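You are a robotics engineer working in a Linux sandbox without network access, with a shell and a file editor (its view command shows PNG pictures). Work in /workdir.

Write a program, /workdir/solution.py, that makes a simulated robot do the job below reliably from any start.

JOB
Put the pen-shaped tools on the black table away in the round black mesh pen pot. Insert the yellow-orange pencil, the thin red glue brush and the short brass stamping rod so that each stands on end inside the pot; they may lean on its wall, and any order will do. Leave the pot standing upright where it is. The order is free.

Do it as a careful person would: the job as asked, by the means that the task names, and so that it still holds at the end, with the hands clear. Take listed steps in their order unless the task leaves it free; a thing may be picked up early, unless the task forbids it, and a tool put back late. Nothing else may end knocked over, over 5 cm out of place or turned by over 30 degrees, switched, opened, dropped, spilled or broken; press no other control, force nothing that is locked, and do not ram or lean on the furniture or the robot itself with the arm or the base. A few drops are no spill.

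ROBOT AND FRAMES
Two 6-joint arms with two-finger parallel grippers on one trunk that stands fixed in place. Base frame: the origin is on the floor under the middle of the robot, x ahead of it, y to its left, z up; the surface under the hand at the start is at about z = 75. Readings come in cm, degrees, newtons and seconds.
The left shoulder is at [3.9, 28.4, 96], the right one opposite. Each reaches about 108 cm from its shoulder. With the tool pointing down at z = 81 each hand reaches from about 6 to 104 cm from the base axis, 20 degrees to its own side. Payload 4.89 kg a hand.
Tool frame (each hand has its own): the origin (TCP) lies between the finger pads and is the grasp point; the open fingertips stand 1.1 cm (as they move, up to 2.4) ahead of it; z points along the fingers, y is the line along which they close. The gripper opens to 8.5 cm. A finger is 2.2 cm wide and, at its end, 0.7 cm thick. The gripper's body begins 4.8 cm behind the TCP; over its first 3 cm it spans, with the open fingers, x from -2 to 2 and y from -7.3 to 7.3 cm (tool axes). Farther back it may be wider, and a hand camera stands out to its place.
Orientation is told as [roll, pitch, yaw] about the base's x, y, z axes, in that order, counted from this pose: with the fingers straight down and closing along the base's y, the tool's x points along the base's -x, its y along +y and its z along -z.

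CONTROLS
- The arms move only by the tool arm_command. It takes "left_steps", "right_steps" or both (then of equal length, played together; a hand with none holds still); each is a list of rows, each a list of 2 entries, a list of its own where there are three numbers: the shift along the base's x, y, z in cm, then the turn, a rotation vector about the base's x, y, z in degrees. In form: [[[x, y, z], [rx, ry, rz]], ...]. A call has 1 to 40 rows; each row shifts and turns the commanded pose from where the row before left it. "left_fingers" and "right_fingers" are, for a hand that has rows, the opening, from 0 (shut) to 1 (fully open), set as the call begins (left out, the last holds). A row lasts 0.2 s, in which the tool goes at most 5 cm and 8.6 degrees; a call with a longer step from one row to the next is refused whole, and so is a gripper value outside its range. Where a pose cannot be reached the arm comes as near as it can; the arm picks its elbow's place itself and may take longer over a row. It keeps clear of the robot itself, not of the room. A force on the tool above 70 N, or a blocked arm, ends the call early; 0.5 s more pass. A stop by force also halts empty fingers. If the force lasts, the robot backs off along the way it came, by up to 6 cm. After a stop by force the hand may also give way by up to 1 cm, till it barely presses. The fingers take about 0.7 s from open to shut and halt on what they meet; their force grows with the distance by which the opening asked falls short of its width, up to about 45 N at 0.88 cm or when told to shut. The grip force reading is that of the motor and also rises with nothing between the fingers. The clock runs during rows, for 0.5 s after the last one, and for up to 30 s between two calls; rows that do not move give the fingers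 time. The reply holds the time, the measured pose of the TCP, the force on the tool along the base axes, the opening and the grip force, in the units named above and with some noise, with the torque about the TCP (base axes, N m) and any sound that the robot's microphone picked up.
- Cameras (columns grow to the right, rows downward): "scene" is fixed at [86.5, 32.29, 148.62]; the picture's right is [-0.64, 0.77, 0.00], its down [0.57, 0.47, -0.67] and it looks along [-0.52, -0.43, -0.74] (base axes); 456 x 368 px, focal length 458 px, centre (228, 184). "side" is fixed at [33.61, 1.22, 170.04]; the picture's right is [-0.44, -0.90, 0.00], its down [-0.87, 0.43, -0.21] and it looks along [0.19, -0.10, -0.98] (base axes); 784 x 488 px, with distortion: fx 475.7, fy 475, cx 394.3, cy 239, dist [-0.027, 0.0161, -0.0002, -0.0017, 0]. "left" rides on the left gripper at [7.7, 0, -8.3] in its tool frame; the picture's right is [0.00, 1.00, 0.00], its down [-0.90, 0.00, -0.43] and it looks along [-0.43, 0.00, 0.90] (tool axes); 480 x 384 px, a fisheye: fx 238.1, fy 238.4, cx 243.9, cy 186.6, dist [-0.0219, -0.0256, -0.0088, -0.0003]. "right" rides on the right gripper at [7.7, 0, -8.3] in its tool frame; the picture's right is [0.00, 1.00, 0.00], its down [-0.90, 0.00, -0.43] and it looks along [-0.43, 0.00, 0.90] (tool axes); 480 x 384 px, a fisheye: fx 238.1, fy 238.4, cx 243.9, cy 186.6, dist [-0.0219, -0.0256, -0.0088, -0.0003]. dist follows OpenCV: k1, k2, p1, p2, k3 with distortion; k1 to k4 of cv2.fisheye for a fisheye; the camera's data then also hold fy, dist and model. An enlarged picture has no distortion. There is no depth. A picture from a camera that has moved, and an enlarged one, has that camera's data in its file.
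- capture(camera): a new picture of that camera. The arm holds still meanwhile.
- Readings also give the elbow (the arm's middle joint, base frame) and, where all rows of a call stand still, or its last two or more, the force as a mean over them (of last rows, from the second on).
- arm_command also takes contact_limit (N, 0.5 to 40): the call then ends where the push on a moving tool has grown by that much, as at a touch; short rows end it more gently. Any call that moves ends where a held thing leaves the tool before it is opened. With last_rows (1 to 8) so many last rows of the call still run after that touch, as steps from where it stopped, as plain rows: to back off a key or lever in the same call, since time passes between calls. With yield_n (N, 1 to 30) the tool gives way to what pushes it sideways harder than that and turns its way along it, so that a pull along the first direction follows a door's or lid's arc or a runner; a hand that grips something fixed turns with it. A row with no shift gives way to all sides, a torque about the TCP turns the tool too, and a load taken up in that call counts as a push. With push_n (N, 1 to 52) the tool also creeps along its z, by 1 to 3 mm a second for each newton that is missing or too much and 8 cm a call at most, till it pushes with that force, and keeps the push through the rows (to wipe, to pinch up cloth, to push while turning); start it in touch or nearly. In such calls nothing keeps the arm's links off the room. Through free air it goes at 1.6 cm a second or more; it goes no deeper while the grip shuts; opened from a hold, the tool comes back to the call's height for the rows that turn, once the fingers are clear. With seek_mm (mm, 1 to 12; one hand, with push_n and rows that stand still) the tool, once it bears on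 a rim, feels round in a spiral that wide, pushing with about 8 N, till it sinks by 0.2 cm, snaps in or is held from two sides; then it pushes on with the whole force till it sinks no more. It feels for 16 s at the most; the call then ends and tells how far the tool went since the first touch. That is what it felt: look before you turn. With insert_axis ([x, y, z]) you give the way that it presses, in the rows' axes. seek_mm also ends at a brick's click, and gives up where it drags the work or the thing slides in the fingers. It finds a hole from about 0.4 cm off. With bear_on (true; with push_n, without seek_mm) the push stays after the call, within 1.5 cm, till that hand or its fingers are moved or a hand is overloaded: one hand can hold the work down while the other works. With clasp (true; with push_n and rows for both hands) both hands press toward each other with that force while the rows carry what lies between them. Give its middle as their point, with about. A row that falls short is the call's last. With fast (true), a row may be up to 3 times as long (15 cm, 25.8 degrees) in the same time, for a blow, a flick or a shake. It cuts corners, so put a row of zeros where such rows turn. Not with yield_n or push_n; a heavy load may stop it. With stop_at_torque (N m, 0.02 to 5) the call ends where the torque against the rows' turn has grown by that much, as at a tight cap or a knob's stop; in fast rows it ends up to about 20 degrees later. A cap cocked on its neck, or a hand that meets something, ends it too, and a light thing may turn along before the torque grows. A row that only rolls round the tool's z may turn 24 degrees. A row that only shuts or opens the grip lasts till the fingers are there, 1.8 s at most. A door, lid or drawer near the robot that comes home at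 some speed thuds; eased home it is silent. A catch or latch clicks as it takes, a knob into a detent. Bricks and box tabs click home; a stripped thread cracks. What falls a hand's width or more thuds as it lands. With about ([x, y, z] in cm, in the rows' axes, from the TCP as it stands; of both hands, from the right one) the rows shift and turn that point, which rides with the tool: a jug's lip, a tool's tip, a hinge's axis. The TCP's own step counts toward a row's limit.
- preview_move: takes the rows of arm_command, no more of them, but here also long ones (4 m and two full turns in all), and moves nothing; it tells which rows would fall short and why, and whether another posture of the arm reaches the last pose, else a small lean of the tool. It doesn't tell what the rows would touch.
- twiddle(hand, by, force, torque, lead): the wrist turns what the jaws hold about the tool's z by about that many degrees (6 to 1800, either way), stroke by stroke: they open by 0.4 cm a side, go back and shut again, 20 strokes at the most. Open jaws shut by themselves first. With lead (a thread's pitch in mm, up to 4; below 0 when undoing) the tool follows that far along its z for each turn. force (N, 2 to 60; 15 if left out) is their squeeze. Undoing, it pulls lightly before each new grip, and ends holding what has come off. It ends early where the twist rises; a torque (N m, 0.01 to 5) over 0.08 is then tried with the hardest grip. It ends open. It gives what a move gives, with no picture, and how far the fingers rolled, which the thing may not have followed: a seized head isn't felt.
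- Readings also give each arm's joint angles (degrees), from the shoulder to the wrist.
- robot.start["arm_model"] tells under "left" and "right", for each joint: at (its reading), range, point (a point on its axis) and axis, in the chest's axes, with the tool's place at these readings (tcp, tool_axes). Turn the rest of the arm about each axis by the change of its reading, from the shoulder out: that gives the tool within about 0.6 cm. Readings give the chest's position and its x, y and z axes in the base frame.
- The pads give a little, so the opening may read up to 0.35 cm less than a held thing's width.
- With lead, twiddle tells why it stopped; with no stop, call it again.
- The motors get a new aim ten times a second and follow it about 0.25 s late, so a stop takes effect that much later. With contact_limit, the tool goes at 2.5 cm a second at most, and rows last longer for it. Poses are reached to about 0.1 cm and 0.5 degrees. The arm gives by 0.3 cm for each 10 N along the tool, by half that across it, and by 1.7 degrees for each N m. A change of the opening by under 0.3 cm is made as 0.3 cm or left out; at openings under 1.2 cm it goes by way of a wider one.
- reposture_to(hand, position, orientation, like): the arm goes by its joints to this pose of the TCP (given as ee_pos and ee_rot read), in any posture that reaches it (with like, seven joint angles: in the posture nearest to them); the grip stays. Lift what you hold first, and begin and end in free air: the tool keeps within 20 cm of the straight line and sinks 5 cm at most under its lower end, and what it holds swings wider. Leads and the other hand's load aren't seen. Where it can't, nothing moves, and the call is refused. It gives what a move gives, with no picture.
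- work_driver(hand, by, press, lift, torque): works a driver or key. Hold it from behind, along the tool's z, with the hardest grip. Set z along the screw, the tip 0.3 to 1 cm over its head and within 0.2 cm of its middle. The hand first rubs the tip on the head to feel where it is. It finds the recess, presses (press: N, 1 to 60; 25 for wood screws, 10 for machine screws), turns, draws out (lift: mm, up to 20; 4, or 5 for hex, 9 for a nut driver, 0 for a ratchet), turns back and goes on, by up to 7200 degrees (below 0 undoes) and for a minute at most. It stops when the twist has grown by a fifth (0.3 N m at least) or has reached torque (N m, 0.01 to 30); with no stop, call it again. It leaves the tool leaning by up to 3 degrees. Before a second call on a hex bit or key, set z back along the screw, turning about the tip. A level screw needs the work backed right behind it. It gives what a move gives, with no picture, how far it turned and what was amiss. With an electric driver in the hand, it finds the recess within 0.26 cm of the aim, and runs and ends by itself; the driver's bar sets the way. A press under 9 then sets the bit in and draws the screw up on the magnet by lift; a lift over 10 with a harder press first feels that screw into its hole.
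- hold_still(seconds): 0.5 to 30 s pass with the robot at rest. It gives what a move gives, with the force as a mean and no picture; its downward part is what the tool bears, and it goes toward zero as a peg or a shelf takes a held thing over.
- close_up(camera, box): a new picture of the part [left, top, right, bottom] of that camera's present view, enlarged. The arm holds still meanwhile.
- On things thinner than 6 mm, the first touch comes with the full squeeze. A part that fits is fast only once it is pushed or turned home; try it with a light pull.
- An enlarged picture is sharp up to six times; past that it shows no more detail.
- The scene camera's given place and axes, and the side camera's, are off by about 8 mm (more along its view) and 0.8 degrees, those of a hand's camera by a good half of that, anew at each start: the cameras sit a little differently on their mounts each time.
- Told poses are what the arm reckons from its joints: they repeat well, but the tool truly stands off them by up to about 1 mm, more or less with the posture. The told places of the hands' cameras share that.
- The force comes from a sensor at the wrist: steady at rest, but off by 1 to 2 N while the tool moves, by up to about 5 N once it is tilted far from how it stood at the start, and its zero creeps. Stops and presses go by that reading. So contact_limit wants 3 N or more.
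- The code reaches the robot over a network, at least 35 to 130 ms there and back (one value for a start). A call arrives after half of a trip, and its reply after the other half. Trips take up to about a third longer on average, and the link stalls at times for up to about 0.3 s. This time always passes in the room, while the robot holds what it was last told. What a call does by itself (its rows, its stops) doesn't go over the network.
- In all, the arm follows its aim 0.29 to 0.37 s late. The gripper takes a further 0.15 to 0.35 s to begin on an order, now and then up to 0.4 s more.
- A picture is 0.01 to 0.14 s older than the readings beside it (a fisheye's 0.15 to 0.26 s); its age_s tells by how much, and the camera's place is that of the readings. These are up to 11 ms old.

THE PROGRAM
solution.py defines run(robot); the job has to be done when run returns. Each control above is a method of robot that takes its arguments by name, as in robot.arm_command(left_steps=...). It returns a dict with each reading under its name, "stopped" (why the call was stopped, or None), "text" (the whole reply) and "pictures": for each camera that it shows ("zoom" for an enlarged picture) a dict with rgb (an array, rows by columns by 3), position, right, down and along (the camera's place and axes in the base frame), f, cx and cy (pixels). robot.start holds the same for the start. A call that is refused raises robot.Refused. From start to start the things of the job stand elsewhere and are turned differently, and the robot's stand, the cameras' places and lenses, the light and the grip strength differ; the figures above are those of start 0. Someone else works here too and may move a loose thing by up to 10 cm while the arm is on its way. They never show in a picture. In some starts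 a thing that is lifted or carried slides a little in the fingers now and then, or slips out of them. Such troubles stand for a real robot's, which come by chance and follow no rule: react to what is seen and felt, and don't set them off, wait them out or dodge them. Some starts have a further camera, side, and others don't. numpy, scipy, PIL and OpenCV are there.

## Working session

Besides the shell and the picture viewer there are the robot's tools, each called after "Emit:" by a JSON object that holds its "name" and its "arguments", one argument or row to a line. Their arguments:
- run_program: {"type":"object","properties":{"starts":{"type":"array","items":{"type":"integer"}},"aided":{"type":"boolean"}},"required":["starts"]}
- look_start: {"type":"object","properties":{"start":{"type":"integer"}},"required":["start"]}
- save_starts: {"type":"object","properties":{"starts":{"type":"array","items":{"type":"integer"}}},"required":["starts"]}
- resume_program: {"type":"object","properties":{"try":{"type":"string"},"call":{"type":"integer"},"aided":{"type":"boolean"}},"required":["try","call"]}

Start 0 reads:
clock: 0.0
left_ee_pos: [58.86, 20.45, 103.26]
left_ee_rot: [0.0, 0.0, 0.1]
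left_wrist_force: [0.0, 0.0, 0.0]
left_moment: [0.0, 0.0, 0.0]
left_finger_gap: 8.52
left_gripper_force: 0.1
left_joint angles: [8.6, 10.4, 0.0, 94.9, 105.3, 90.0, 8.7]
left_elbow: [13.5, 40.2, 137.8]
right_ee_pos: [67.27, -38.99, 99.32]
right_ee_rot: [0.1, 0.0, -0.1]
right_wrist_force: [0.0, 0.0, 0.0]
right_moment: [0.0, 0.0, 0.0]
right_finger_gap: 8.52
right_gripper_force: 0.0
right_joint angles: [-9.8, 17.6, 0.0, 91.7, 109.3, 90.0, -9.8]
right_elbow: [18.8, -43.5, 136.49]
chest position: [0.01, 0.01, 96.0]
chest axes: [[1.0, 0.0, 0.0], [0.0, 1.0, 0.0], [0.0, 0.0, 1.0]]
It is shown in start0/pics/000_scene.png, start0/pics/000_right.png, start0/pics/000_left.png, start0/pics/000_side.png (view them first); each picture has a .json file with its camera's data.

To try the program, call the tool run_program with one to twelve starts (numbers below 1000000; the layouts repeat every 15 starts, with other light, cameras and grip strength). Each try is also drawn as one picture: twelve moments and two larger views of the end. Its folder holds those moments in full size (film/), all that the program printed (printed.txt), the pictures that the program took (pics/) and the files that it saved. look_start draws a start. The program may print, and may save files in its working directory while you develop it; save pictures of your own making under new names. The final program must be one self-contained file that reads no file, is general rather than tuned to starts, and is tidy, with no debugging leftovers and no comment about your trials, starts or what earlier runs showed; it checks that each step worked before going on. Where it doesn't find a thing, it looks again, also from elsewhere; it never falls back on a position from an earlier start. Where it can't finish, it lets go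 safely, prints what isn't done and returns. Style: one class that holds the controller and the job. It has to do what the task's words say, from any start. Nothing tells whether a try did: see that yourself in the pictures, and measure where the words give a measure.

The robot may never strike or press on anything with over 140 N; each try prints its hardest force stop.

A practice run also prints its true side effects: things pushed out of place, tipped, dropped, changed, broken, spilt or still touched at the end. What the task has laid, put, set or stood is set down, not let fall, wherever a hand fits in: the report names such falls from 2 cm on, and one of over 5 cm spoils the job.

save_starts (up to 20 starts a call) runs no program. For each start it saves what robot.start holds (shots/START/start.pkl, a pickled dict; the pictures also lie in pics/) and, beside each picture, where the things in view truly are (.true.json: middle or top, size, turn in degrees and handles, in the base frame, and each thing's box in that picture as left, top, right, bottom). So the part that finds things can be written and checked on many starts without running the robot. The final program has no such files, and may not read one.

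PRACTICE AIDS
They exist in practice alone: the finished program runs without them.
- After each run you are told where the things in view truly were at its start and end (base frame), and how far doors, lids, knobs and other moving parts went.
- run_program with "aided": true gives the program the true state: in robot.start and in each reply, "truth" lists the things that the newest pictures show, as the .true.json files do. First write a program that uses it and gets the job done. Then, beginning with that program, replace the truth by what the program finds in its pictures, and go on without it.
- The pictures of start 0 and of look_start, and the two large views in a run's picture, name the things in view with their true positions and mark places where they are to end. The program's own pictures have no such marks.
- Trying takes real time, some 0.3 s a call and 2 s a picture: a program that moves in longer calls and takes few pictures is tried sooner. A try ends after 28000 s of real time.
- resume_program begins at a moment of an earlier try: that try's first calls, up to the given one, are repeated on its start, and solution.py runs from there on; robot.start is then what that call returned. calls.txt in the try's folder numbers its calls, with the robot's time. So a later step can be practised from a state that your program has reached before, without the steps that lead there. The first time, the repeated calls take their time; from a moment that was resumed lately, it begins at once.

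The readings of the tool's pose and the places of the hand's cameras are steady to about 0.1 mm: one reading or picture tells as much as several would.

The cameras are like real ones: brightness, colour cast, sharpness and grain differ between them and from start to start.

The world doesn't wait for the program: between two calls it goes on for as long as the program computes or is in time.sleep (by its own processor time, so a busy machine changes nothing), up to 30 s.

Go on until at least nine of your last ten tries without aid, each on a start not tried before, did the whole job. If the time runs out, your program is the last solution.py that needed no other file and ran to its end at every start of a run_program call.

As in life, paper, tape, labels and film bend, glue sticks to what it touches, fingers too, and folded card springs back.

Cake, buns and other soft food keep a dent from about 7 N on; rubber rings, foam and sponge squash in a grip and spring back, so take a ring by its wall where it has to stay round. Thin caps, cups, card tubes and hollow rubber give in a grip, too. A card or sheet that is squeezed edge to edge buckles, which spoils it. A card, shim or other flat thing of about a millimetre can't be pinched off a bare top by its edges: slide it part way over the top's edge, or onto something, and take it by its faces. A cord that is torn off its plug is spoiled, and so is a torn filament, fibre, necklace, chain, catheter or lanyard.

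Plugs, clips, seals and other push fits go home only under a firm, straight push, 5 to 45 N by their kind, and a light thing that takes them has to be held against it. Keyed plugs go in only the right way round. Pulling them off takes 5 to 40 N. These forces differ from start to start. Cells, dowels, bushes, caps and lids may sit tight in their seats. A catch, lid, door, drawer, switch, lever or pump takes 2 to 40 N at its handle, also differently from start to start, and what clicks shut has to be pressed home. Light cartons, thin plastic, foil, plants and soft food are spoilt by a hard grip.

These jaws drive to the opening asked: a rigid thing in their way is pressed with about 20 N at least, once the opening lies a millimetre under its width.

```bash
cd /workdir; ls -laR . | head -50; cat start0/pics/*.json; nproc; free -g; python3 -c "import sys, cv2, scipy, numpy; print(sys.version, cv2.__version__, scipy.__version__, numpy.__version__)"; pip list 2>/dev/null
```

```text
.:
total 16
drwxr-xr-x  4 agent agent 4096 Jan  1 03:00 .
drwxr-xr-x 22 root  root  4096 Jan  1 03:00 ..
drwxr-xr-x  2 agent agent 4096 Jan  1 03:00 pics
drwxr-xr-x  3 agent agent 4096 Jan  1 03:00 start0

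./pics:
total 8
drwxr-xr-x 2 agent agent 4096 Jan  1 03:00 .
drwxr-xr-x 4 agent agent 4096 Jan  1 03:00 ..

./start0:
total 12
drwxr-xr-x 3 agent agent 4096 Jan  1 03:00 .
drwxr-xr-x 4 agent agent 4096 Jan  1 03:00 ..
drwxr-xr-x 2 agent agent 4096 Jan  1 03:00 pics

./start0/pics:
total 1200
drwxr-xr-x 2 agent agent   4096 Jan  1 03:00 .
drwxr-xr-x 3 agent agent   4096 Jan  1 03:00 ..
-rw-r--r-- 1 agent agent    271 Jan  1  1970 000_left.json
-rw-r--r-- 1 agent agent 220742 Jan  1  1970 000_left.png
-rw-r--r-- 1 agent agent    270 Jan  1  1970 000_right.json
-rw-r--r-- 1 agent agent 267086 Jan  1  1970 000_right.png
-rw-r--r-- 1 agent agent    195 Jan  1  1970 000_scene.json
-rw-r--r-- 1 agent agent 211840 Jan  1  1970 000_scene.png
-rw-r--r-- 1 agent agent    275 Jan  1  1970 000_side.json
-rw-r--r-- 1 agent agent 497482 Jan  1  1970 000_side.png
{"position": [51.12, 20.5, 111.57], "right": [0.0011, 1.0, 0.0015], "down": [0.9029, -0.0016, 0.4299], "along": [0.4299, 0.0008, -0.9029], "f": 238.1, "cx": 243.9, "cy": 186.6, "fy": 238.4, "dist": [-0.0219, -0.0256, -0.0088, -0.0003], "model": "fisheye", "age_s": 0.188}{"position": [59.62, -39.05, 107.6], "right": [0.0029, 1.0, 0.0024], "down": [0.903, -0.0038, 0.4297], "along": [0.4297, 0.0009, -0.903], "f": 238.1, "cx": 243.9, "cy": 186.6, "fy": 238.4, "dist": [-0.0219, -0.0256, -0.0088, -0.0003], "model": "fisheye", "age_s": 0.231}{"position": [86.5, 32.29, 148.62], "right": [-0.6373, 0.7706, 0.0], "down": [0.5722, 0.4732, -0.6698], "along": [-0.5162, -0.4269, -0.7425], "f": 458.3, "cx": 228.0, "cy": 184.0, "age_s": 0.074}{"position": [33.61, 1.22, 170.04], "right": [-0.4449, -0.8956, 0.0], "down": [-0.8749, 0.4346, -0.2138], "along": [0.1914, -0.0951, -0.9769], "f": 475.7, "cx": 394.3, "cy": 239.0, "fy": 475.0, "dist": [-0.027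, 0.0161, -0.0002, -0.0017, 0], "model": "radial", "age_s": 0.098}2
               total        used        free      shared  buff/cache   available
Mem:               3           0           3           0           0           3
Swap:              0           0           0
3.13.15 (main, Aug  5 2026, 12:25:43) [GCC 15.3.0] 4.12.0 1.16.1 2.3.5
```

View /workdir/start0/pics/000_scene.png

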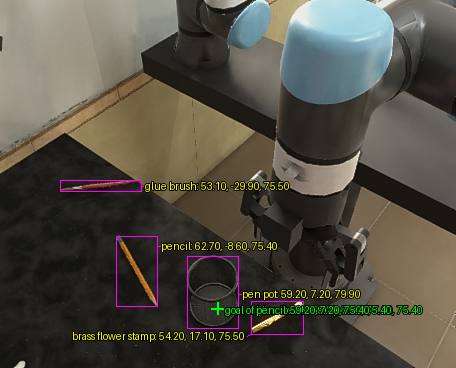

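View /workdir/start0/pics/000_side.png

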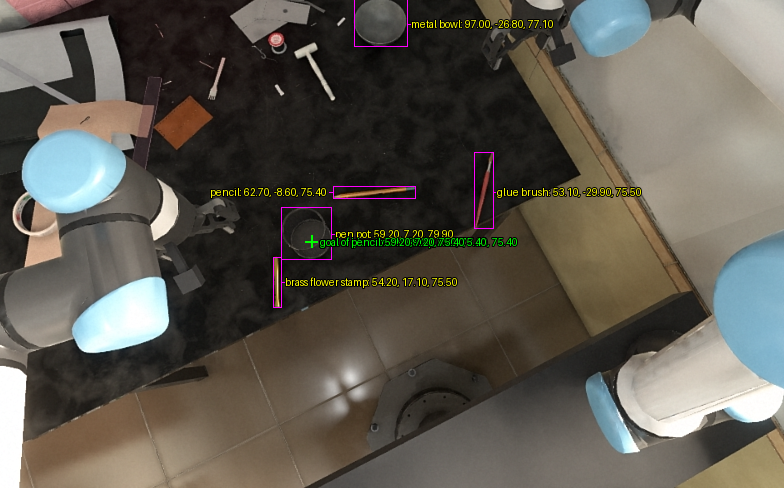

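View /workdir/start0/pics/000_left.png

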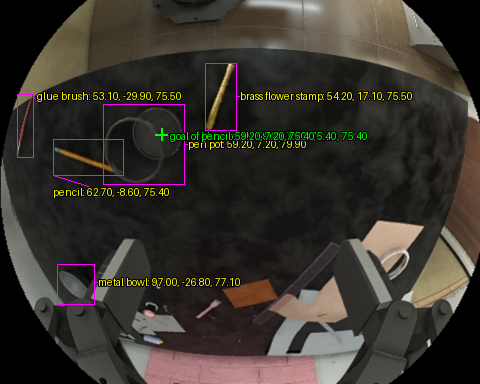

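View /workdir/start0/pics/000_right.png

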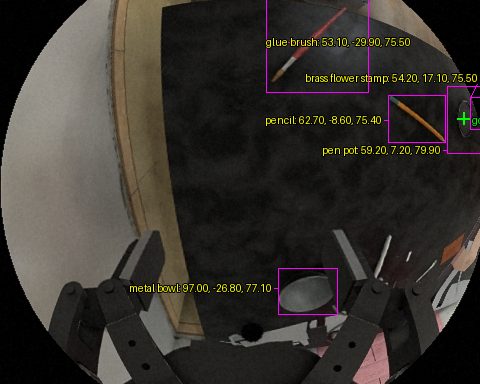

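Emit:
{"name": "save_starts", "arguments": {
  "starts": [0,1,2,3,4,5,6,7,8,9,10,11,12,13,14]
}}

```text
shots/0: start.pkl, pics/000_scene.true.json, pics/000_right.true.json, pics/000_left.true.json, pics/000_side.true.json
shots/1: start.pkl, pics/000_scene.true.json, pics/000_right.true.json, pics/000_left.true.json, pics/000_side.true.json
shots/2: start.pkl, pics/000_scene.true.json, pics/000_right.true.json, pics/000_left.true.json, pics/000_side.true.json
shots/3: start.pkl, pics/000_scene.true.json, pics/000_right.true.json, pics/000_left.true.json, pics/000_side.true.json
shots/4: start.pkl, pics/000_scene.true.json, pics/000_right.true.json, pics/000_left.true.json, pics/000_side.true.json
shots/5: start.pkl, pics/000_scene.true.json, pics/000_right.true.json, pics/000_left.true.json, pics/000_side.true.json
shots/6: start.pkl, pics/000_scene.true.json, pics/000_right.true.json, pics/000_left.true.json, pics/000_side.true.json
shots/7: start.pkl, pics/000_scene.true.json, pics/000_right.true.json, pics/000_left.true.json, pics/000_side.true.json
shots/8: start.pkl, pics/000_scene.true.json, pics/000_right.true.json, pics/000_left.true.json, pics/000_side.true.json
shots/9: start.pkl, pics/000_scene.true.json, pics/000_right.true.json, pics/000_left.true.json, pics/000_side.true.json
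shots/10: start.pkl, pics/000_scene.true.json, pics/000_right.true.json, pics/000_left.true.json, pics/000_side.true.json
shots/11: start.pkl, pics/000_scene.true.json, pics/000_right.true.json, pics/000_left.true.json, pics/000_side.true.json
shots/12: start.pkl, pics/000_scene.true.json, pics/000_right.true.json, pics/000_left.true.json, pics/000_side.true.json
shots/13: start.pkl, pics/000_scene.true.json, pics/000_right.true.json, pics/000_left.true.json, pics/000_side.true.json
shots/14: start.pkl, pics/000_scene.true.json, pics/000_right.true.json, pics/000_left.true.json, pics/000_side.true.json
```

```bash
cd /workdir; ls shots/0/pics shots/1/pics; cat shots/0/pics/000_side.true.json; echo; python3 -c "
import pickle
s=pickle.load(open('shots/0/start.pkl','rb'))
for k,v in s.items():
    if k=='pictures':
        for c,p in v.items(): print(c,{a:(b if a!='rgb' else b.shape) for a,b in p.items()})
    else: print(k,repr(v))
"
```

```text
shots/0/pics:
000_left.json
000_left.png
000_left.true.json
000_right.json
000_right.png
000_right.true.json
000_scene.json
000_scene.png
000_scene.true.json
000_side.json
000_side.png
000_side.true.json

shots/1/pics:
000_left.json
000_left.png
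000_left.true.json
000_right.json
000_right.png
000_right.true.json
000_scene.json
000_scene.png
000_scene.true.json
000_side.json
000_side.png
000_side.true.json
{"time_s": 0.0, "things": [{"name": "brass flower stamp", "centre": [54.2, 17.1, 75.5], "size": [10.0, 1.0, 1.0], "yaw": -21.0, "tilt": 0, "foot_top_z": [75.0, 76.0], "box": [273, 257, 281, 307]}, {"name": "pen pot", "top": [59.2, 7.2, 75.4], "size": [5.5, 5.5], "yaw": 10.0}, {"name": "glue brush", "centre": [53.1, -29.9, 75.5], "size": [17.0, 0.9, 1.0], "yaw": -40.0, "tilt": 0, "foot_top_z": [75.0, 76.0], "box": [474, 152, 493, 228]}, {"name": "pencil", "centre": [62.7, -8.6, 75.4], "size": [17.6, 0.8, 0.7], "yaw": -109.0, "tilt": 0, "foot_top_z": [75.0, 75.7], "box": [333, 186, 415, 198]}, {"name": "pen pot", "centre": [59.2, 7.2, 79.9], "size": [8.0, 8.0, 9.8], "yaw": 10.0, "tilt": 0, "foot_top_z": [75.0, 84.8], "box": [281, 207, 331, 259]}, {"name": "metal bowl", "centre": [97.0, -26.8, 77.1], "size": [11.5, 11.2, 4.1], "yaw": -90.0, "tilt": 0, "foot_top_z": [75.0, 79.1], "box": [354, -1, 407, 46]}]}
stopped None
text 'clock: 0.0\nleft_ee_pos: [58.86, 20.45, 103.26]\nleft_ee_rot: [0.0, 0.0, 0.1]\nleft_wrist_force: [0.0, 0.0, 0.0]\nleft_moment: [0.0, 0.0, 0.0]\nleft_finger_gap: 8.52\nleft_gripper_force: 0.1\nleft_joint angles: [8.6, 10.4, 0.0, 94.9, 105.3, 90.0, 8.7]\nleft_elbow: [13.5, 40.2, 137.8]\nright_ee_pos: [67.27, -38.99, 99.32]\nright_ee_rot: [0.1, 0.0, -0.1]\nright_wrist_force: [0.0, 0.0, 0.0]\nright_moment: [0.0, 0.0, 0.0]\nright_finger_gap: 8.52\nright_gripper_force: 0.0\nright_joint angles: [-9.8, 17.6, 0.0, 91.7, 109.3, 90.0, -9.8]\nright_elbow: [18.8, -43.5, 136.49]\nchest position: [0.01, 0.01, 96.0]\nchest axes: [[1.0, 0.0, 0.0], [0.0, 1.0, 0.0], [0.0, 0.0, 1.0]]'
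clock 0.0
left_ee_pos [58.86, 20.45, 103.26]
left_ee_rot [0.0, 0.0, 0.1]
left_wrist_force [0.0, 0.0, 0.0]
left_moment [0.0, 0.0, 0.0]
left_finger_gap 8.52
left_gripper_force 0.1
left_joint angles [8.6, 10.4, 0.0, 94.9, 105.3, 90.0, 8.7]
left_elbow [13.5, 40.2, 137.8]
right_ee_pos [67.27, -38.99, 99.32]
right_ee_rot [0.1, 0.0, -0.1]
right_wrist_force [0.0, 0.0, 0.0]
right_moment [0.0, 0.0, 0.0]
right_finger_gap 8.52
right_gripper_force 0.0
right_joint angles [-9.8, 17.6, 0.0, 91.7, 109.3, 90.0, -9.8]
right_elbow [18.8, -43.5, 136.49]
chest position [0.01, 0.01, 96.0]
chest axes [[1.0, 0.0, 0.0], [0.0, 1.0, 0.0], [0.0, 0.0, 1.0]]
scene {'position': array([ 86.5 ,  32.29, 148.62]), 'right': array([-0.6373,  0.7706,  0.    ]), 'down': array([ 0.5722,  0.4732, -0.6698]), 'along': array([-0.5162, -0.4269, -0.7425]), 'f': 458.3, 'cx': 228.0, 'cy': 184.0, 'age_s': 0.074, 'rgb': (368, 456, 3)}
right {'position': array([ 59.62, -39.05, 107.6 ]), 'right': array([0.0029, 1.    , 0.0024]), 'down': array([ 0.903 , -0.0038,  0.4297]), 'along': array([ 4.297e-01,  9.000e-04, -9.030e-01]), 'f': 238.1, 'cx': 243.9, 'cy': 186.6, 'fy': 238.4, 'dist': array([-0.0219, -0.0256, -0.0088, -0.0003]), 'model': 'fisheye', 'age_s': 0.231, 'rgb': (384, 480, 3)}
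left {'position': array([ 51.12,  20.5 , 111.57]), 'right': array([0.0011, 1.    , 0.0015]), 'down': array([ 0.9029, -0.0016,  0.4299]), 'along': array([ 4.299e-01,  8.000e-04, -9.029e-01]), 'f': 238.1, 'cx': 243.9, 'cy': 186.6, 'fy': 238.4, 'dist': array([-0.0219, -0.0256, -0.0088, -0.0003]), 'model': 'fisheye', 'age_s': 0.188, 'rgb': (384, 480, 3)}
side {'position': array([ 33.61,   1.22, 170.04]), 'right': array([-0.4449, -0.8956,  0.    ]), 'down': array([-0.8749,  0.4346, -0.2138]), 'along': array([ 0.1914, -0.0951, -0.9769]), 'f': 475.7, 'cx': 394.3, 'cy': 239.0, 'fy': 475.0, 'dist': array([-0.027 ,  0.0161, -0.0002, -0.0017,  0.    ]), 'model': 'radial', 'age_s': 0.098, 'rgb': (488, 784, 3)}
arm_model {'left': {'at': [8.58, 10.4, 0.0, 94.89, 105.29, 90.01, 8.66], 'range': [[-170.0, 170.0], [-95.0, 112.0], [0.0, 0.0], [2.0, 164.0], [-66.0, 273.0], [-170.0, 170.0], [-175.0, 175.0]], 'point': [[6.0, 42.0, 0.0], [3.94, 28.35, 0.0], [3.94, 28.35, 0.0], [13.48, 40.16, 41.8], [50.87, 34.52, 31.46], [48.98, 21.96, 31.46], [58.86, 20.47, 21.46]], 'axis': [[0.0, 0.0, -1.0], [0.1493, 0.9888, 0.0], [0.0, 0.0, 0.0], [0.1493, 0.9888, 0.0], [-0.1493, -0.9888, 0.0], [0.9888, -0.1493, -0.0001], [0.0, -0.0001, 1.0]], 'slides': [False, False, False, False, False, False, False], 'tcp': [58.86, 20.47, 7.26], 'tool_axes': [[-1.0, -0.0012, 0.0], [-0.0012, 1.0, 0.0001], [0.0, 0.0001, -1.0]]}, 'right': {'at': [-9.85, 17.65, 0.0, 91.66, 109.27, 89.95, -9.79], 'range': [[-170.0, 170.0], [-95.0, 112.0], [0.0, 0.0], [2.0, 164.0], [-66.0, 273.0], [-170.0, 170.0], [-175.0, 175.0]], 'point': [[6.0, -42.0, 0.0], [8.36, -28.4, 0.0], [8.36, -28.4, 0.0], [18.82, -43.51, 40.5], [55.27, -49.84, 27.54], [57.44, -37.33, 27.54], [67.29, -39.03, 17.53]], 'axis': [[0.0, 0.0, 1.0], [0.171, 0.9853, 0.0], [0.0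, 0.0, 0.0], [0.171, 0.9853, 0.0], [-0.171, -0.9853, 0.0], [-0.9853, 0.171, 0.0006], [-0.0005, 0.001, -1.0]], 'slides': [False, False, False, False, False, False, False], 'tcp': [67.28, -39.01, 3.33], 'tool_axes': [[-1.0, 0.0009, 0.0005], [0.0009, 1.0, 0.001], [-0.0005, 0.001, -1.0]]}}
```

```bash
cd /workdir; cat > tab.py <<'E'
import pickle, json, glob, sys
import numpy as np, cv2
for i in range(15):
    s=pickle.load(open(f'shots/{i}/start.pkl','rb'))
    th={}
    for f in glob.glob(f'shots/{i}/pics/*.true.json'):
        for t in json.load(open(f))['things']:
            if 'centre' in t: th[t['name']]=t
    print(i, list(s['pictures']), s['left_ee_pos'], s['left_ee_rot'], s['right_ee_pos'], s['right_ee_rot'], s['chest position'])
    for n,t in sorted(th.items()): print('    ',n,t['centre'],t['size'],t['yaw'],t['tilt'],t['foot_top_z'])
    for c,p in s['pictures'].items(): print('       cam',c,p['position'],p['along'],p['f'],p['rgb'].shape,p.get('model'))
E
python3 tab.py
```

```text
0 ['scene', 'right', 'left', 'side'] [58.86, 20.45, 103.26] [0.0, 0.0, 0.1] [67.27, -38.99, 99.32] [0.1, 0.0, -0.1] [0.01, 0.01, 96.0]
     brass flower stamp [54.2, 17.1, 75.5] [10.0, 1.0, 1.0] -21.0 0 [75.0, 76.0]
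     glue brush [53.1, -29.9, 75.5] [17.0, 0.9, 1.0] -40.0 0 [75.0, 76.0]
     metal bowl [97.0, -26.8, 77.1] [11.5, 11.2, 4.1] -90.0 0 [75.0, 79.1]
     pen pot [59.2, 7.2, 79.9] [8.0, 8.0, 9.8] 10.0 0 [75.0, 84.8]
     pencil [62.7, -8.6, 75.4] [17.6, 0.8, 0.7] -109.0 0 [75.0, 75.7]
       cam scene [ 86.5   32.29 148.62] [-0.5162 -0.4269 -0.7425] 458.3 (368, 456, 3) None
       cam right [ 59.62 -39.05 107.6 ] [ 4.297e-01  9.000e-04 -9.030e-01] 238.1 (384, 480, 3) fisheye
       cam left [ 51.12  20.5  111.57] [ 4.299e-01  8.000e-04 -9.029e-01] 238.1 (384, 480, 3) fisheye
       cam side [ 33.61   1.22 170.04] [ 0.1914 -0.0951 -0.9769] 475.7 (488, 784, 3) radial
1 ['scene', 'right', 'left', 'side'] [64.21, 7.7, 97.88] [0.1, 0.0, 0.1] [61.27, -42.89, 103.46] [0.0, 0.0, 0.0] [-0.01, 0.0, 96.01]
     brass flower stamp [55.8, 14.2, 75.5] [10.0, 1.0, 1.0] -3.0 0 [75.0, 76.0]
     clear ruler [95.0, 31.2, 75.2] [31.2, 3.0, 0.2] 151.0 2 [75.0, 75.4]
     four-prong pricking iron [102.1, 11.1, 75.2] [10.5, 1.4, 0.5] -37.0 0 [75.0, 75.5]
     glue brush [51.5, -35.7, 75.5] [17.0, 0.9, 1.0] 134.0 0 [75.0, 76.0]
     leather card holder [95.6, 21.8, 75.1] [10.5, 7.6, 0.3] -69.0 0 [75.0, 75.3]
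     mallet [93.1, -9.6, 75.7] [14.5, 5.1, 1.7] -177.0 2 [74.6, 76.7]
     pen pot [75.7, -20.2, 79.9] [8.0, 8.0, 9.8] 151.0 0 [75.0, 84.8]
     pencil [84.9, -25.7, 75.4] [17.6, 0.8, 0.7] 88.0 0 [75.0, 75.7]Traceback (most recent call last):
  File "/workdir/tab.py", line 10, in <module>
    for n,t in sorted(th.items()): print('    ',n,t['centre'],t['size'],t['yaw'],t['tilt'],t['foot_top_z'])
                                                              ~^^^^^^^^
KeyError: 'size'
```

```bash
cd /workdir; mkdir -p v; cat > mont.py <<'E'
import pickle, numpy as np, cv2
for cam in ['scene','side','left','right']:
    ims=[]
    for i in range(15):
        s=pickle.load(open(f'shots/{i}/start.pkl','rb'))
        if cam in s['pictures']:
            im=s['pictures'][cam]['rgb'][:,:,::-1].copy()
            im=cv2.resize(im,(480,int(480*im.shape[0]/im.shape[1])),interpolation=cv2.INTER_AREA)
            c=np.zeros((390,480,3),np.uint8); c[:min(390,im.shape[0])]=im[:390]
            cv2.putText(c,str(i),(5,25),0,0.8,(0,255,0),2)
            ims.append(c)
    while len(ims)%4: ims.append(np.zeros_like(ims[0]))
    cv2.imwrite(f'v/m_{cam}.png',np.vstack([np.hstack(ims[k:k+4]) for k in range(0,len(ims),4)]))
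E
python3 mont.py
```

```text
(no output)
```

```bash
cd /workdir; cat > tab.py <<'E'
import pickle, json, glob, sys
import numpy as np, cv2
for i in range(15):
    s=pickle.load(open(f'shots/{i}/start.pkl','rb'))
    th={}
    for f in glob.glob(f'shots/{i}/pics/*.true.json'):
        for t in json.load(open(f))['things']:
            if 'centre' in t: th[t['name']]=t
    print(i, list(s['pictures']), s['left_ee_pos'], s['right_ee_pos'], s['chest position'])
    for n,t in sorted(th.items()):
        if n in ('brass flower stamp','glue brush','pen pot','pencil'): print('    ',n,t['centre'],t.get('size'),t.get('yaw'),t.get('tilt'),t.get('foot_top_z'))
    print('     others:',[(n,t['centre'][:2]) for n,t in sorted(th.items()) if n not in ('brass flower stamp','glue brush','pen pot','pencil')])
    for c,p in s['pictures'].items():
        if c in('scene','side'): print('       cam',c,p['position'],p['along'],p['f'],p['rgb'].shape,p.get('model'))
E
python3 tab.py
```

```text
0 ['scene', 'right', 'left', 'side'] [58.86, 20.45, 103.26] [67.27, -38.99, 99.32] [0.01, 0.01, 96.0]
     brass flower stamp [54.2, 17.1, 75.5] [10.0, 1.0, 1.0] -21.0 0 [75.0, 76.0]
     glue brush [53.1, -29.9, 75.5] [17.0, 0.9, 1.0] -40.0 0 [75.0, 76.0]
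     pen pot [59.2, 7.2, 79.9] [8.0, 8.0, 9.8] 10.0 0 [75.0, 84.8]
     pencil [62.7, -8.6, 75.4] [17.6, 0.8, 0.7] -109.0 0 [75.0, 75.7]
     others: [('metal bowl', [97.0, -26.8])]
       cam scene [ 86.5   32.29 148.62] [-0.5162 -0.4269 -0.7425] 458.3 (368, 456, 3) None
       cam side [ 33.61   1.22 170.04] [ 0.1914 -0.0951 -0.9769] 475.7 (488, 784, 3) radial
1 ['scene', 'right', 'left', 'side'] [64.21, 7.7, 97.88] [61.27, -42.89, 103.46] [-0.01, 0.0, 96.01]
     brass flower stamp [55.8, 14.2, 75.5] [10.0, 1.0, 1.0] -3.0 0 [75.0, 76.0]
     glue brush [51.5, -35.7, 75.5] [17.0, 0.9, 1.0] 134.0 0 [75.0, 76.0]
     pen pot [75.7, -20.2, 79.9] [8.0, 8.0, 9.8] 151.0 0 [75.0, 84.8]
     pencil [84.9, -25.7, 75.4] [17.6, 0.8, 0.7] 88.0 0 [75.0, 75.7]
     others: [('clear ruler', [95.0, 31.2]), ('four-prong pricking iron', [102.1, 11.1]), ('leather card holder', [95.6, 21.8]), ('mallet', [93.1, -9.6]), ('tape backing scrap', [93.8, -0.1])]
       cam scene [110.06  34.83 138.52] [-0.6401 -0.5096 -0.575 ] 389.9 (368, 456, 3) None
       cam side [ 50.27 -30.47 174.44] [ 0.0872  0.2232 -0.9709] 542.2 (488, 784, 3) radial
2 ['scene', 'right', 'left', 'side'] [70.88, 35.52, 100.39] [53.42, -27.3, 103.99] [0.01, -0.01, 96.01]
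     brass flower stamp [64.5, 26.6, 75.5] [10.0, 1.0, 1.0] 10.0 0 [75.0, 76.0]
     glue brush [57.3, -37.7, 75.5] [17.0, 0.9, 1.0] -141.0 0 [75.0, 76.0]
     pen pot [59.9, 17.0, 79.9] [8.0, 8.0, 9.8] -163.0 0 [75.0, 84.8]
     pencil [50.3, -4.2, 75.4] [17.6, 0.8, 0.7] 81.0 0 [75.0, 75.7]
     others: [('clear ruler', [90.0, 31.2]), ('double-sided tape roll', [84.1, 55.6]), ('four-prong pricking iron', [97.1, 11.1]), ('leather card holder', [90.6, 21.7]), ('lining cloth', [90.2, 44.4]), ('zip pull', [99.1, 40.4])]
       cam scene [ 96.03  35.89 157.22] [-0.4893 -0.3988 -0.7756] 396.2 (368, 456, 3) None
       cam side [ 25.11   3.58 178.87] [ 0.2322 -0.0533 -0.9712] 618.3 (488, 784, 3) radial
3 ['scene', 'right', 'left', 'side'] [55.36, 8.69, 100.74] [68.21, -35.84, 101.64] [0.01, -0.01, 96.0]
     brass flower stamp [75.3, 6.0, 75.5] [10.0, 1.0, 1.0] 156.0 0 [75.0, 76.0]
     glue brush [65.9, -15.8, 75.5] [17.0, 0.9, 1.0] 118.0 0 [75.0, 76.0]
     pen pot [78.7, -7.9, 79.9] [8.0, 8.0, 9.8] 136.0 0 [75.0, 84.8]
     pencil [84.9, -28.9, 75.4] [17.6, 0.8, 0.7] -58.0 0 [75.0, 75.7]
     others: [('metal bowl', [102.0, -31.8])]
       cam scene [123.33  21.93 136.8 ] [-0.6705 -0.4231 -0.6094] 492.5 (368, 456, 3) None
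       cam side [ 50.17 -20.17 171.63] [ 0.1819  0.1043 -0.9778] 647.5 (488, 784, 3) radial
4 ['scene', 'right', 'left', 'side'] [57.82, 30.6, 99.02] [72.39, -33.66, 98.3] [-0.0, -0.02, 95.99]
     brass flower stamp [58.0, 20.9, 75.5] [10.0, 1.0, 1.0] -173.0 0 [75.0, 76.0]
     glue brush [47.1, -5.1, 75.5] [17.0, 0.9, 1.0] -89.0 0 [75.0, 76.0]
     pen pot [57.4, -5.4, 79.9] [8.0, 8.0, 9.8] 49.0 0 [75.0, 84.8]
     pencil [70.5, -0.6, 75.4] [17.6, 0.8, 0.7] 56.0 0 [75.0, 75.7]
     others: [('clear ruler', [90.0, 36.2]), ('fur pompom', [109.7, -32.3]), ('leather card holder', [90.6, 26.7]), ('lining cloth', [90.2, 49.4]), ('mallet', [88.1, -4.6]), ('metal bowl', [92.0, -21.8]), ('tape backing scrap', [98.6, -14.9])]
       cam scene [115.11 -29.04 136.17] [-0.7341  0.3112 -0.6036] 470.1 (368, 456, 3) None
       cam side [ 31.42  -5.48 174.21] [ 0.2045 -0.0094 -0.9788] 557.8 (488, 784, 3) radial
5 ['scene', 'right', 'left', 'side'] [70.41, 26.14, 96.85] [65.83, -21.18, 101.7] [0.0, 0.02, 96.01]
     brass flower stamp [72.7, 34.5, 75.5] [10.0, 1.0, 1.0] -132.0 0 [75.0, 76.0]
     glue brush [84.2, -31.1, 75.5] [17.0, 0.9, 1.0] -7.0 0 [75.0, 76.0]
     pen pot [75.8, 6.5, 79.9] [8.0, 8.0, 9.8] 174.0 0 [75.0, 84.8]
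     pencil [80.3, -8.2, 75.4] [17.6, 0.8, 0.7] 26.0 0 [75.0, 75.7]
     others: [('clear ruler', [100.0, 31.2]), ('double-sided tape roll', [94.1, 55.6]), ('leather card holder', [100.6, 21.7]), ('lining cloth', [100.2, 44.4]), ('metal bowl', [102.0, -26.8]), ('tape backing scrap', [98.8, -0.1])]
       cam scene [122.46  40.2  153.55] [-0.5669 -0.3879 -0.7268] 408.3 (368, 456, 3) None
       cam side [ 85.1  -20.68 176.37] [-0.194   0.2104 -0.9582] 418.3 (488, 784, 3) radial
6 ['scene', 'right', 'left', 'side'] [57.44, 23.75, 97.27] [63.2, -28.83, 98.52] [0.0, -0.0, 96.02]
     brass flower stamp [75.4, 23.4, 75.5] [10.0, 1.0, 1.0] 39.0 0 [75.0, 76.0]
     glue brush [53.7, -11.3, 75.5] [17.0, 0.9, 1.0] 122.0 0 [75.0, 76.0]
     pen pot [68.0, -3.6, 79.9] [8.0, 8.0, 9.8] 73.0 0 [75.0, 84.8]
     pencil [70.3, -27.1, 75.4] [17.6, 0.8, 0.7] -157.0 0 [75.0, 75.7]
     others: [('clear ruler', [90.0, 36.2]), ('leather card holder', [90.6, 26.7]), ('mallet', [88.1, -4.6]), ('metal bowl', [92.0, -21.8]), ('tape backing scrap', [98.6, -14.9])]
       cam scene [103.59  37.21 149.1 ] [-0.4781 -0.4552 -0.7511] 424.2 (368, 456, 3) None
       cam side [ 64.97 -13.52 175.7 ] [-0.0232  0.1404 -0.9898] 521.1 (488, 784, 3) radial
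7 ['scene', 'right', 'left', 'side'] [58.06, 18.36, 105.83] [54.95, -26.44, 97.17] [-0.01, -0.0, 96.0]
     brass flower stamp [68.3, 26.2, 75.5] [10.0, 1.0, 1.0] -55.0 0 [75.0, 76.0]
     glue brush [68.4, -43.0, 75.5] [17.0, 0.9, 1.0] -152.0 0 [75.0, 76.0]
     pen pot [86.9, 6.9, 79.9] [8.0, 8.0, 9.8] -100.0 0 [75.0, 84.8]
     pencil [58.1, -19.9, 75.4] [17.6, 0.8, 0.7] -160.0 0 [75.0, 75.7]
     others: []
       cam scene [119.21  37.57 191.02] [-0.4658 -0.3221 -0.8242] 505.5 (368, 456, 3) None
       cam side [ 61.65 -24.52 179.04] [-0.0114  0.1734 -0.9848] 413.1 (488, 784, 3) radial
8 ['scene', 'right', 'left', 'side'] [55.07, 10.12, 98.09] [64.14, -43.07, 97.23] [0.01, 0.01, 96.01]
     brass flower stamp [51.2, 21.7, 75.5] [10.0, 1.0, 1.0] -109.0 0 [75.0, 76.0]
     glue brush [69.4, -43.8, 75.5] [17.0, 0.9, 1.0] -102.0 0 [75.0, 76.0]
     pen pot [70.2, -1.7, 79.9] [8.0, 8.0, 9.8] -134.0 0 [75.0, 84.8]
     pencil [74.2, -29.2, 75.4] [17.6, 0.8, 0.7] 179.0 0 [75.0, 75.7]
     others: [('clear ruler', [90.0, 26.2]), ('leather card holder', [90.6, 16.8]), ('mallet', [88.1, -14.6]), ('metal bowl', [92.0, -31.8]), ('tape backing scrap', [98.6, -24.8])]
       cam scene [102.17  43.78 148.89] [-0.5619 -0.5098 -0.6514] 390.5 (368, 456, 3) None
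       cam side [ 29.31 -12.44 181.55] [ 0.2793  0.0942 -0.9556] 647.5 (488, 784, 3) radial
9 ['scene', 'right', 'left', 'side'] [63.65, 18.61, 106.46] [50.11, -25.08, 106.05] [0.0, 0.01, 96.0]
     brass flower stamp [52.9, 36.3, 75.5] [10.0, 1.0, 1.0] 80.0 0 [75.0, 76.0]
     glue brush [78.5, -37.2, 75.5] [17.0, 0.9, 1.0] 70.0 0 [75.0, 76.0]
     pen pot [58.2, -11.2, 79.9] [8.0, 8.0, 9.8] 131.0 0 [75.0, 84.8]
     pencil [66.2, -3.1, 75.4] [17.6, 0.8, 0.7] 89.0 0 [75.0, 75.7]
     others: []
       cam scene [110.47  10.09 171.04] [-0.578  -0.145  -0.8031] 384.2 (368, 456, 3) None
       cam side [ 15.32 -35.58 213.8 ] [ 0.3182  0.2845 -0.9043] 647.5 (488, 784, 3) radial
10 ['scene', 'right', 'left', 'side'] [56.88, 22.98, 99.76] [60.26, -19.75, 102.34] [-0.02, 0.01, 96.01]
     brass flower stamp [69.5, 32.6, 75.5] [10.0, 1.0, 1.0] -113.0 0 [75.0, 76.0]
     glue brush [79.0, -31.2, 75.5] [17.0, 0.9, 1.0] -44.0 0 [75.0, 76.0]
     pen pot [83.6, 19.8, 79.9] [8.0, 8.0, 9.8] 13.0 0 [75.0, 84.8]
     pencil [80.6, 0.6, 75.4] [17.6, 0.8, 0.7] -87.0 0 [75.0, 75.7]
     others: [('metal bowl', [97.0, -21.8])]
       cam scene [ 96.43  44.28 162.96] [-0.3498 -0.4166 -0.8391] 437.8 (368, 456, 3) None
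       cam side [111.94  -6.18 207.01] [-0.3239  0.0436 -0.9451] 647.5 (488, 784, 3) radial
11 ['scene', 'right', 'left', 'side'] [60.44, 17.37, 101.48] [57.01, -37.77, 98.77] [-0.0, 0.0, 96.0]
     brass flower stamp [71.3, 6.3, 75.5] [10.0, 1.0, 1.0] -53.0 0 [75.0, 76.0]
     glue brush [58.7, -44.9, 75.5] [17.0, 0.9, 1.0] -123.0 0 [75.0, 76.0]
     pen pot [85.1, -15.8, 79.9] [8.0, 8.0, 9.8] -3.0 0 [75.0, 84.8]
     pencil [63.3, -6.4, 75.4] [17.6, 0.8, 0.7] 98.0 0 [75.0, 75.7]
     others: []
       cam scene [113.32 -25.16 155.  ] [-0.5857  0.101  -0.8042] 437.3 (368, 456, 3) None
       cam side [ 31.07  -4.65 167.63] [ 0.3676 -0.1569 -0.9166] 558.9 (488, 784, 3) radial
12 ['scene', 'right', 'left', 'side'] [61.04, 35.2, 104.27] [63.71, -29.44, 97.07] [-0.0, -0.0, 96.0]
     brass flower stamp [66.4, 29.1, 75.5] [10.0, 1.0, 1.0] 103.0 0 [75.0, 76.0]
     glue brush [58.3, -25.3, 75.5] [17.0, 0.9, 1.0] -46.0 0 [75.0, 76.0]
     pen pot [79.2, 15.9, 79.9] [8.0, 8.0, 9.8] 49.0 0 [75.0, 84.8]
     pencil [66.2, -7.8, 75.4] [17.6, 0.8, 0.7] 81.0 0 [75.0, 75.7]
     others: [('clear ruler', [90.0, 31.2]), ('double-sided tape roll', [84.1, 55.6]), ('leather card holder', [90.6, 21.7]), ('lining cloth', [90.2, 44.4]), ('mallet', [88.1, -9.6]), ('metal bowl', [92.0, -26.8]), ('tape backing scrap', [88.8, -0.1])]
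       cam scene [117.79  20.   146.81] [-0.6864 -0.1717 -0.7066] 429.4 (368, 456, 3) None
       cam side [ 26.16   1.4  168.12] [ 0.4042  0.015  -0.9145] 584.7 (488, 784, 3) radial
13 ['scene', 'right', 'left', 'side'] [53.48, 16.74, 100.41] [51.8, -21.41, 106.06] [-0.0, -0.0, 96.01]
     brass flower stamp [70.5, 19.1, 75.5] [10.0, 1.0, 1.0] -109.0 0 [75.0, 76.0]
     glue brush [48.4, 3.6, 75.5] [17.0, 0.9, 1.0] 58.0 0 [75.0, 76.0]
     pen pot [65.3, -2.4, 79.9] [8.0, 8.0, 9.8] -151.0 0 [75.0, 84.8]
     pencil [88.0, -35.4, 75.4] [17.6, 0.8, 0.7] -26.0 0 [75.0, 75.7]
     others: [('tape backing scrap', [88.8, 4.9])]
       cam scene [ 92.56  65.82 141.79] [-0.3321 -0.7257 -0.6026] 449.8 (368, 456, 3) None
       cam side [ 70.17   2.15 185.55] [-0.0676 -0.1647 -0.984 ] 487.3 (488, 784, 3) radial
14 ['scene', 'right', 'left', 'side'] [62.12, 19.88, 102.03] [62.67, -29.05, 100.19] [-0.0, 0.01, 95.99]
     brass flower stamp [87.1, 14.7, 75.5] [10.0, 1.0, 1.0] 97.0 0 [75.0, 76.0]
     glue brush [76.0, -5.0, 75.5] [17.0, 0.9, 1.0] -11.0 0 [75.0, 76.0]
     pen pot [68.2, 4.8, 79.9] [8.0, 8.0, 9.8] 39.0 0 [75.0, 84.8]
     pencil [76.6, -22.2, 75.4] [17.6, 0.8, 0.7] 37.0 0 [75.0, 75.7]
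     others: [('leather card holder', [95.6, 26.7]), ('metal bowl', [97.0, -21.8]), ('tape backing scrap', [93.8, 4.9])]
       cam scene [107.76  23.22 153.32] [-0.4705 -0.3001 -0.8298] 426.3 (368, 456, 3) None
       cam side [ 36.12  -3.52 165.63] [ 0.3942 -0.0097 -0.919 ] 630.6 (488, 784, 3) radial
```

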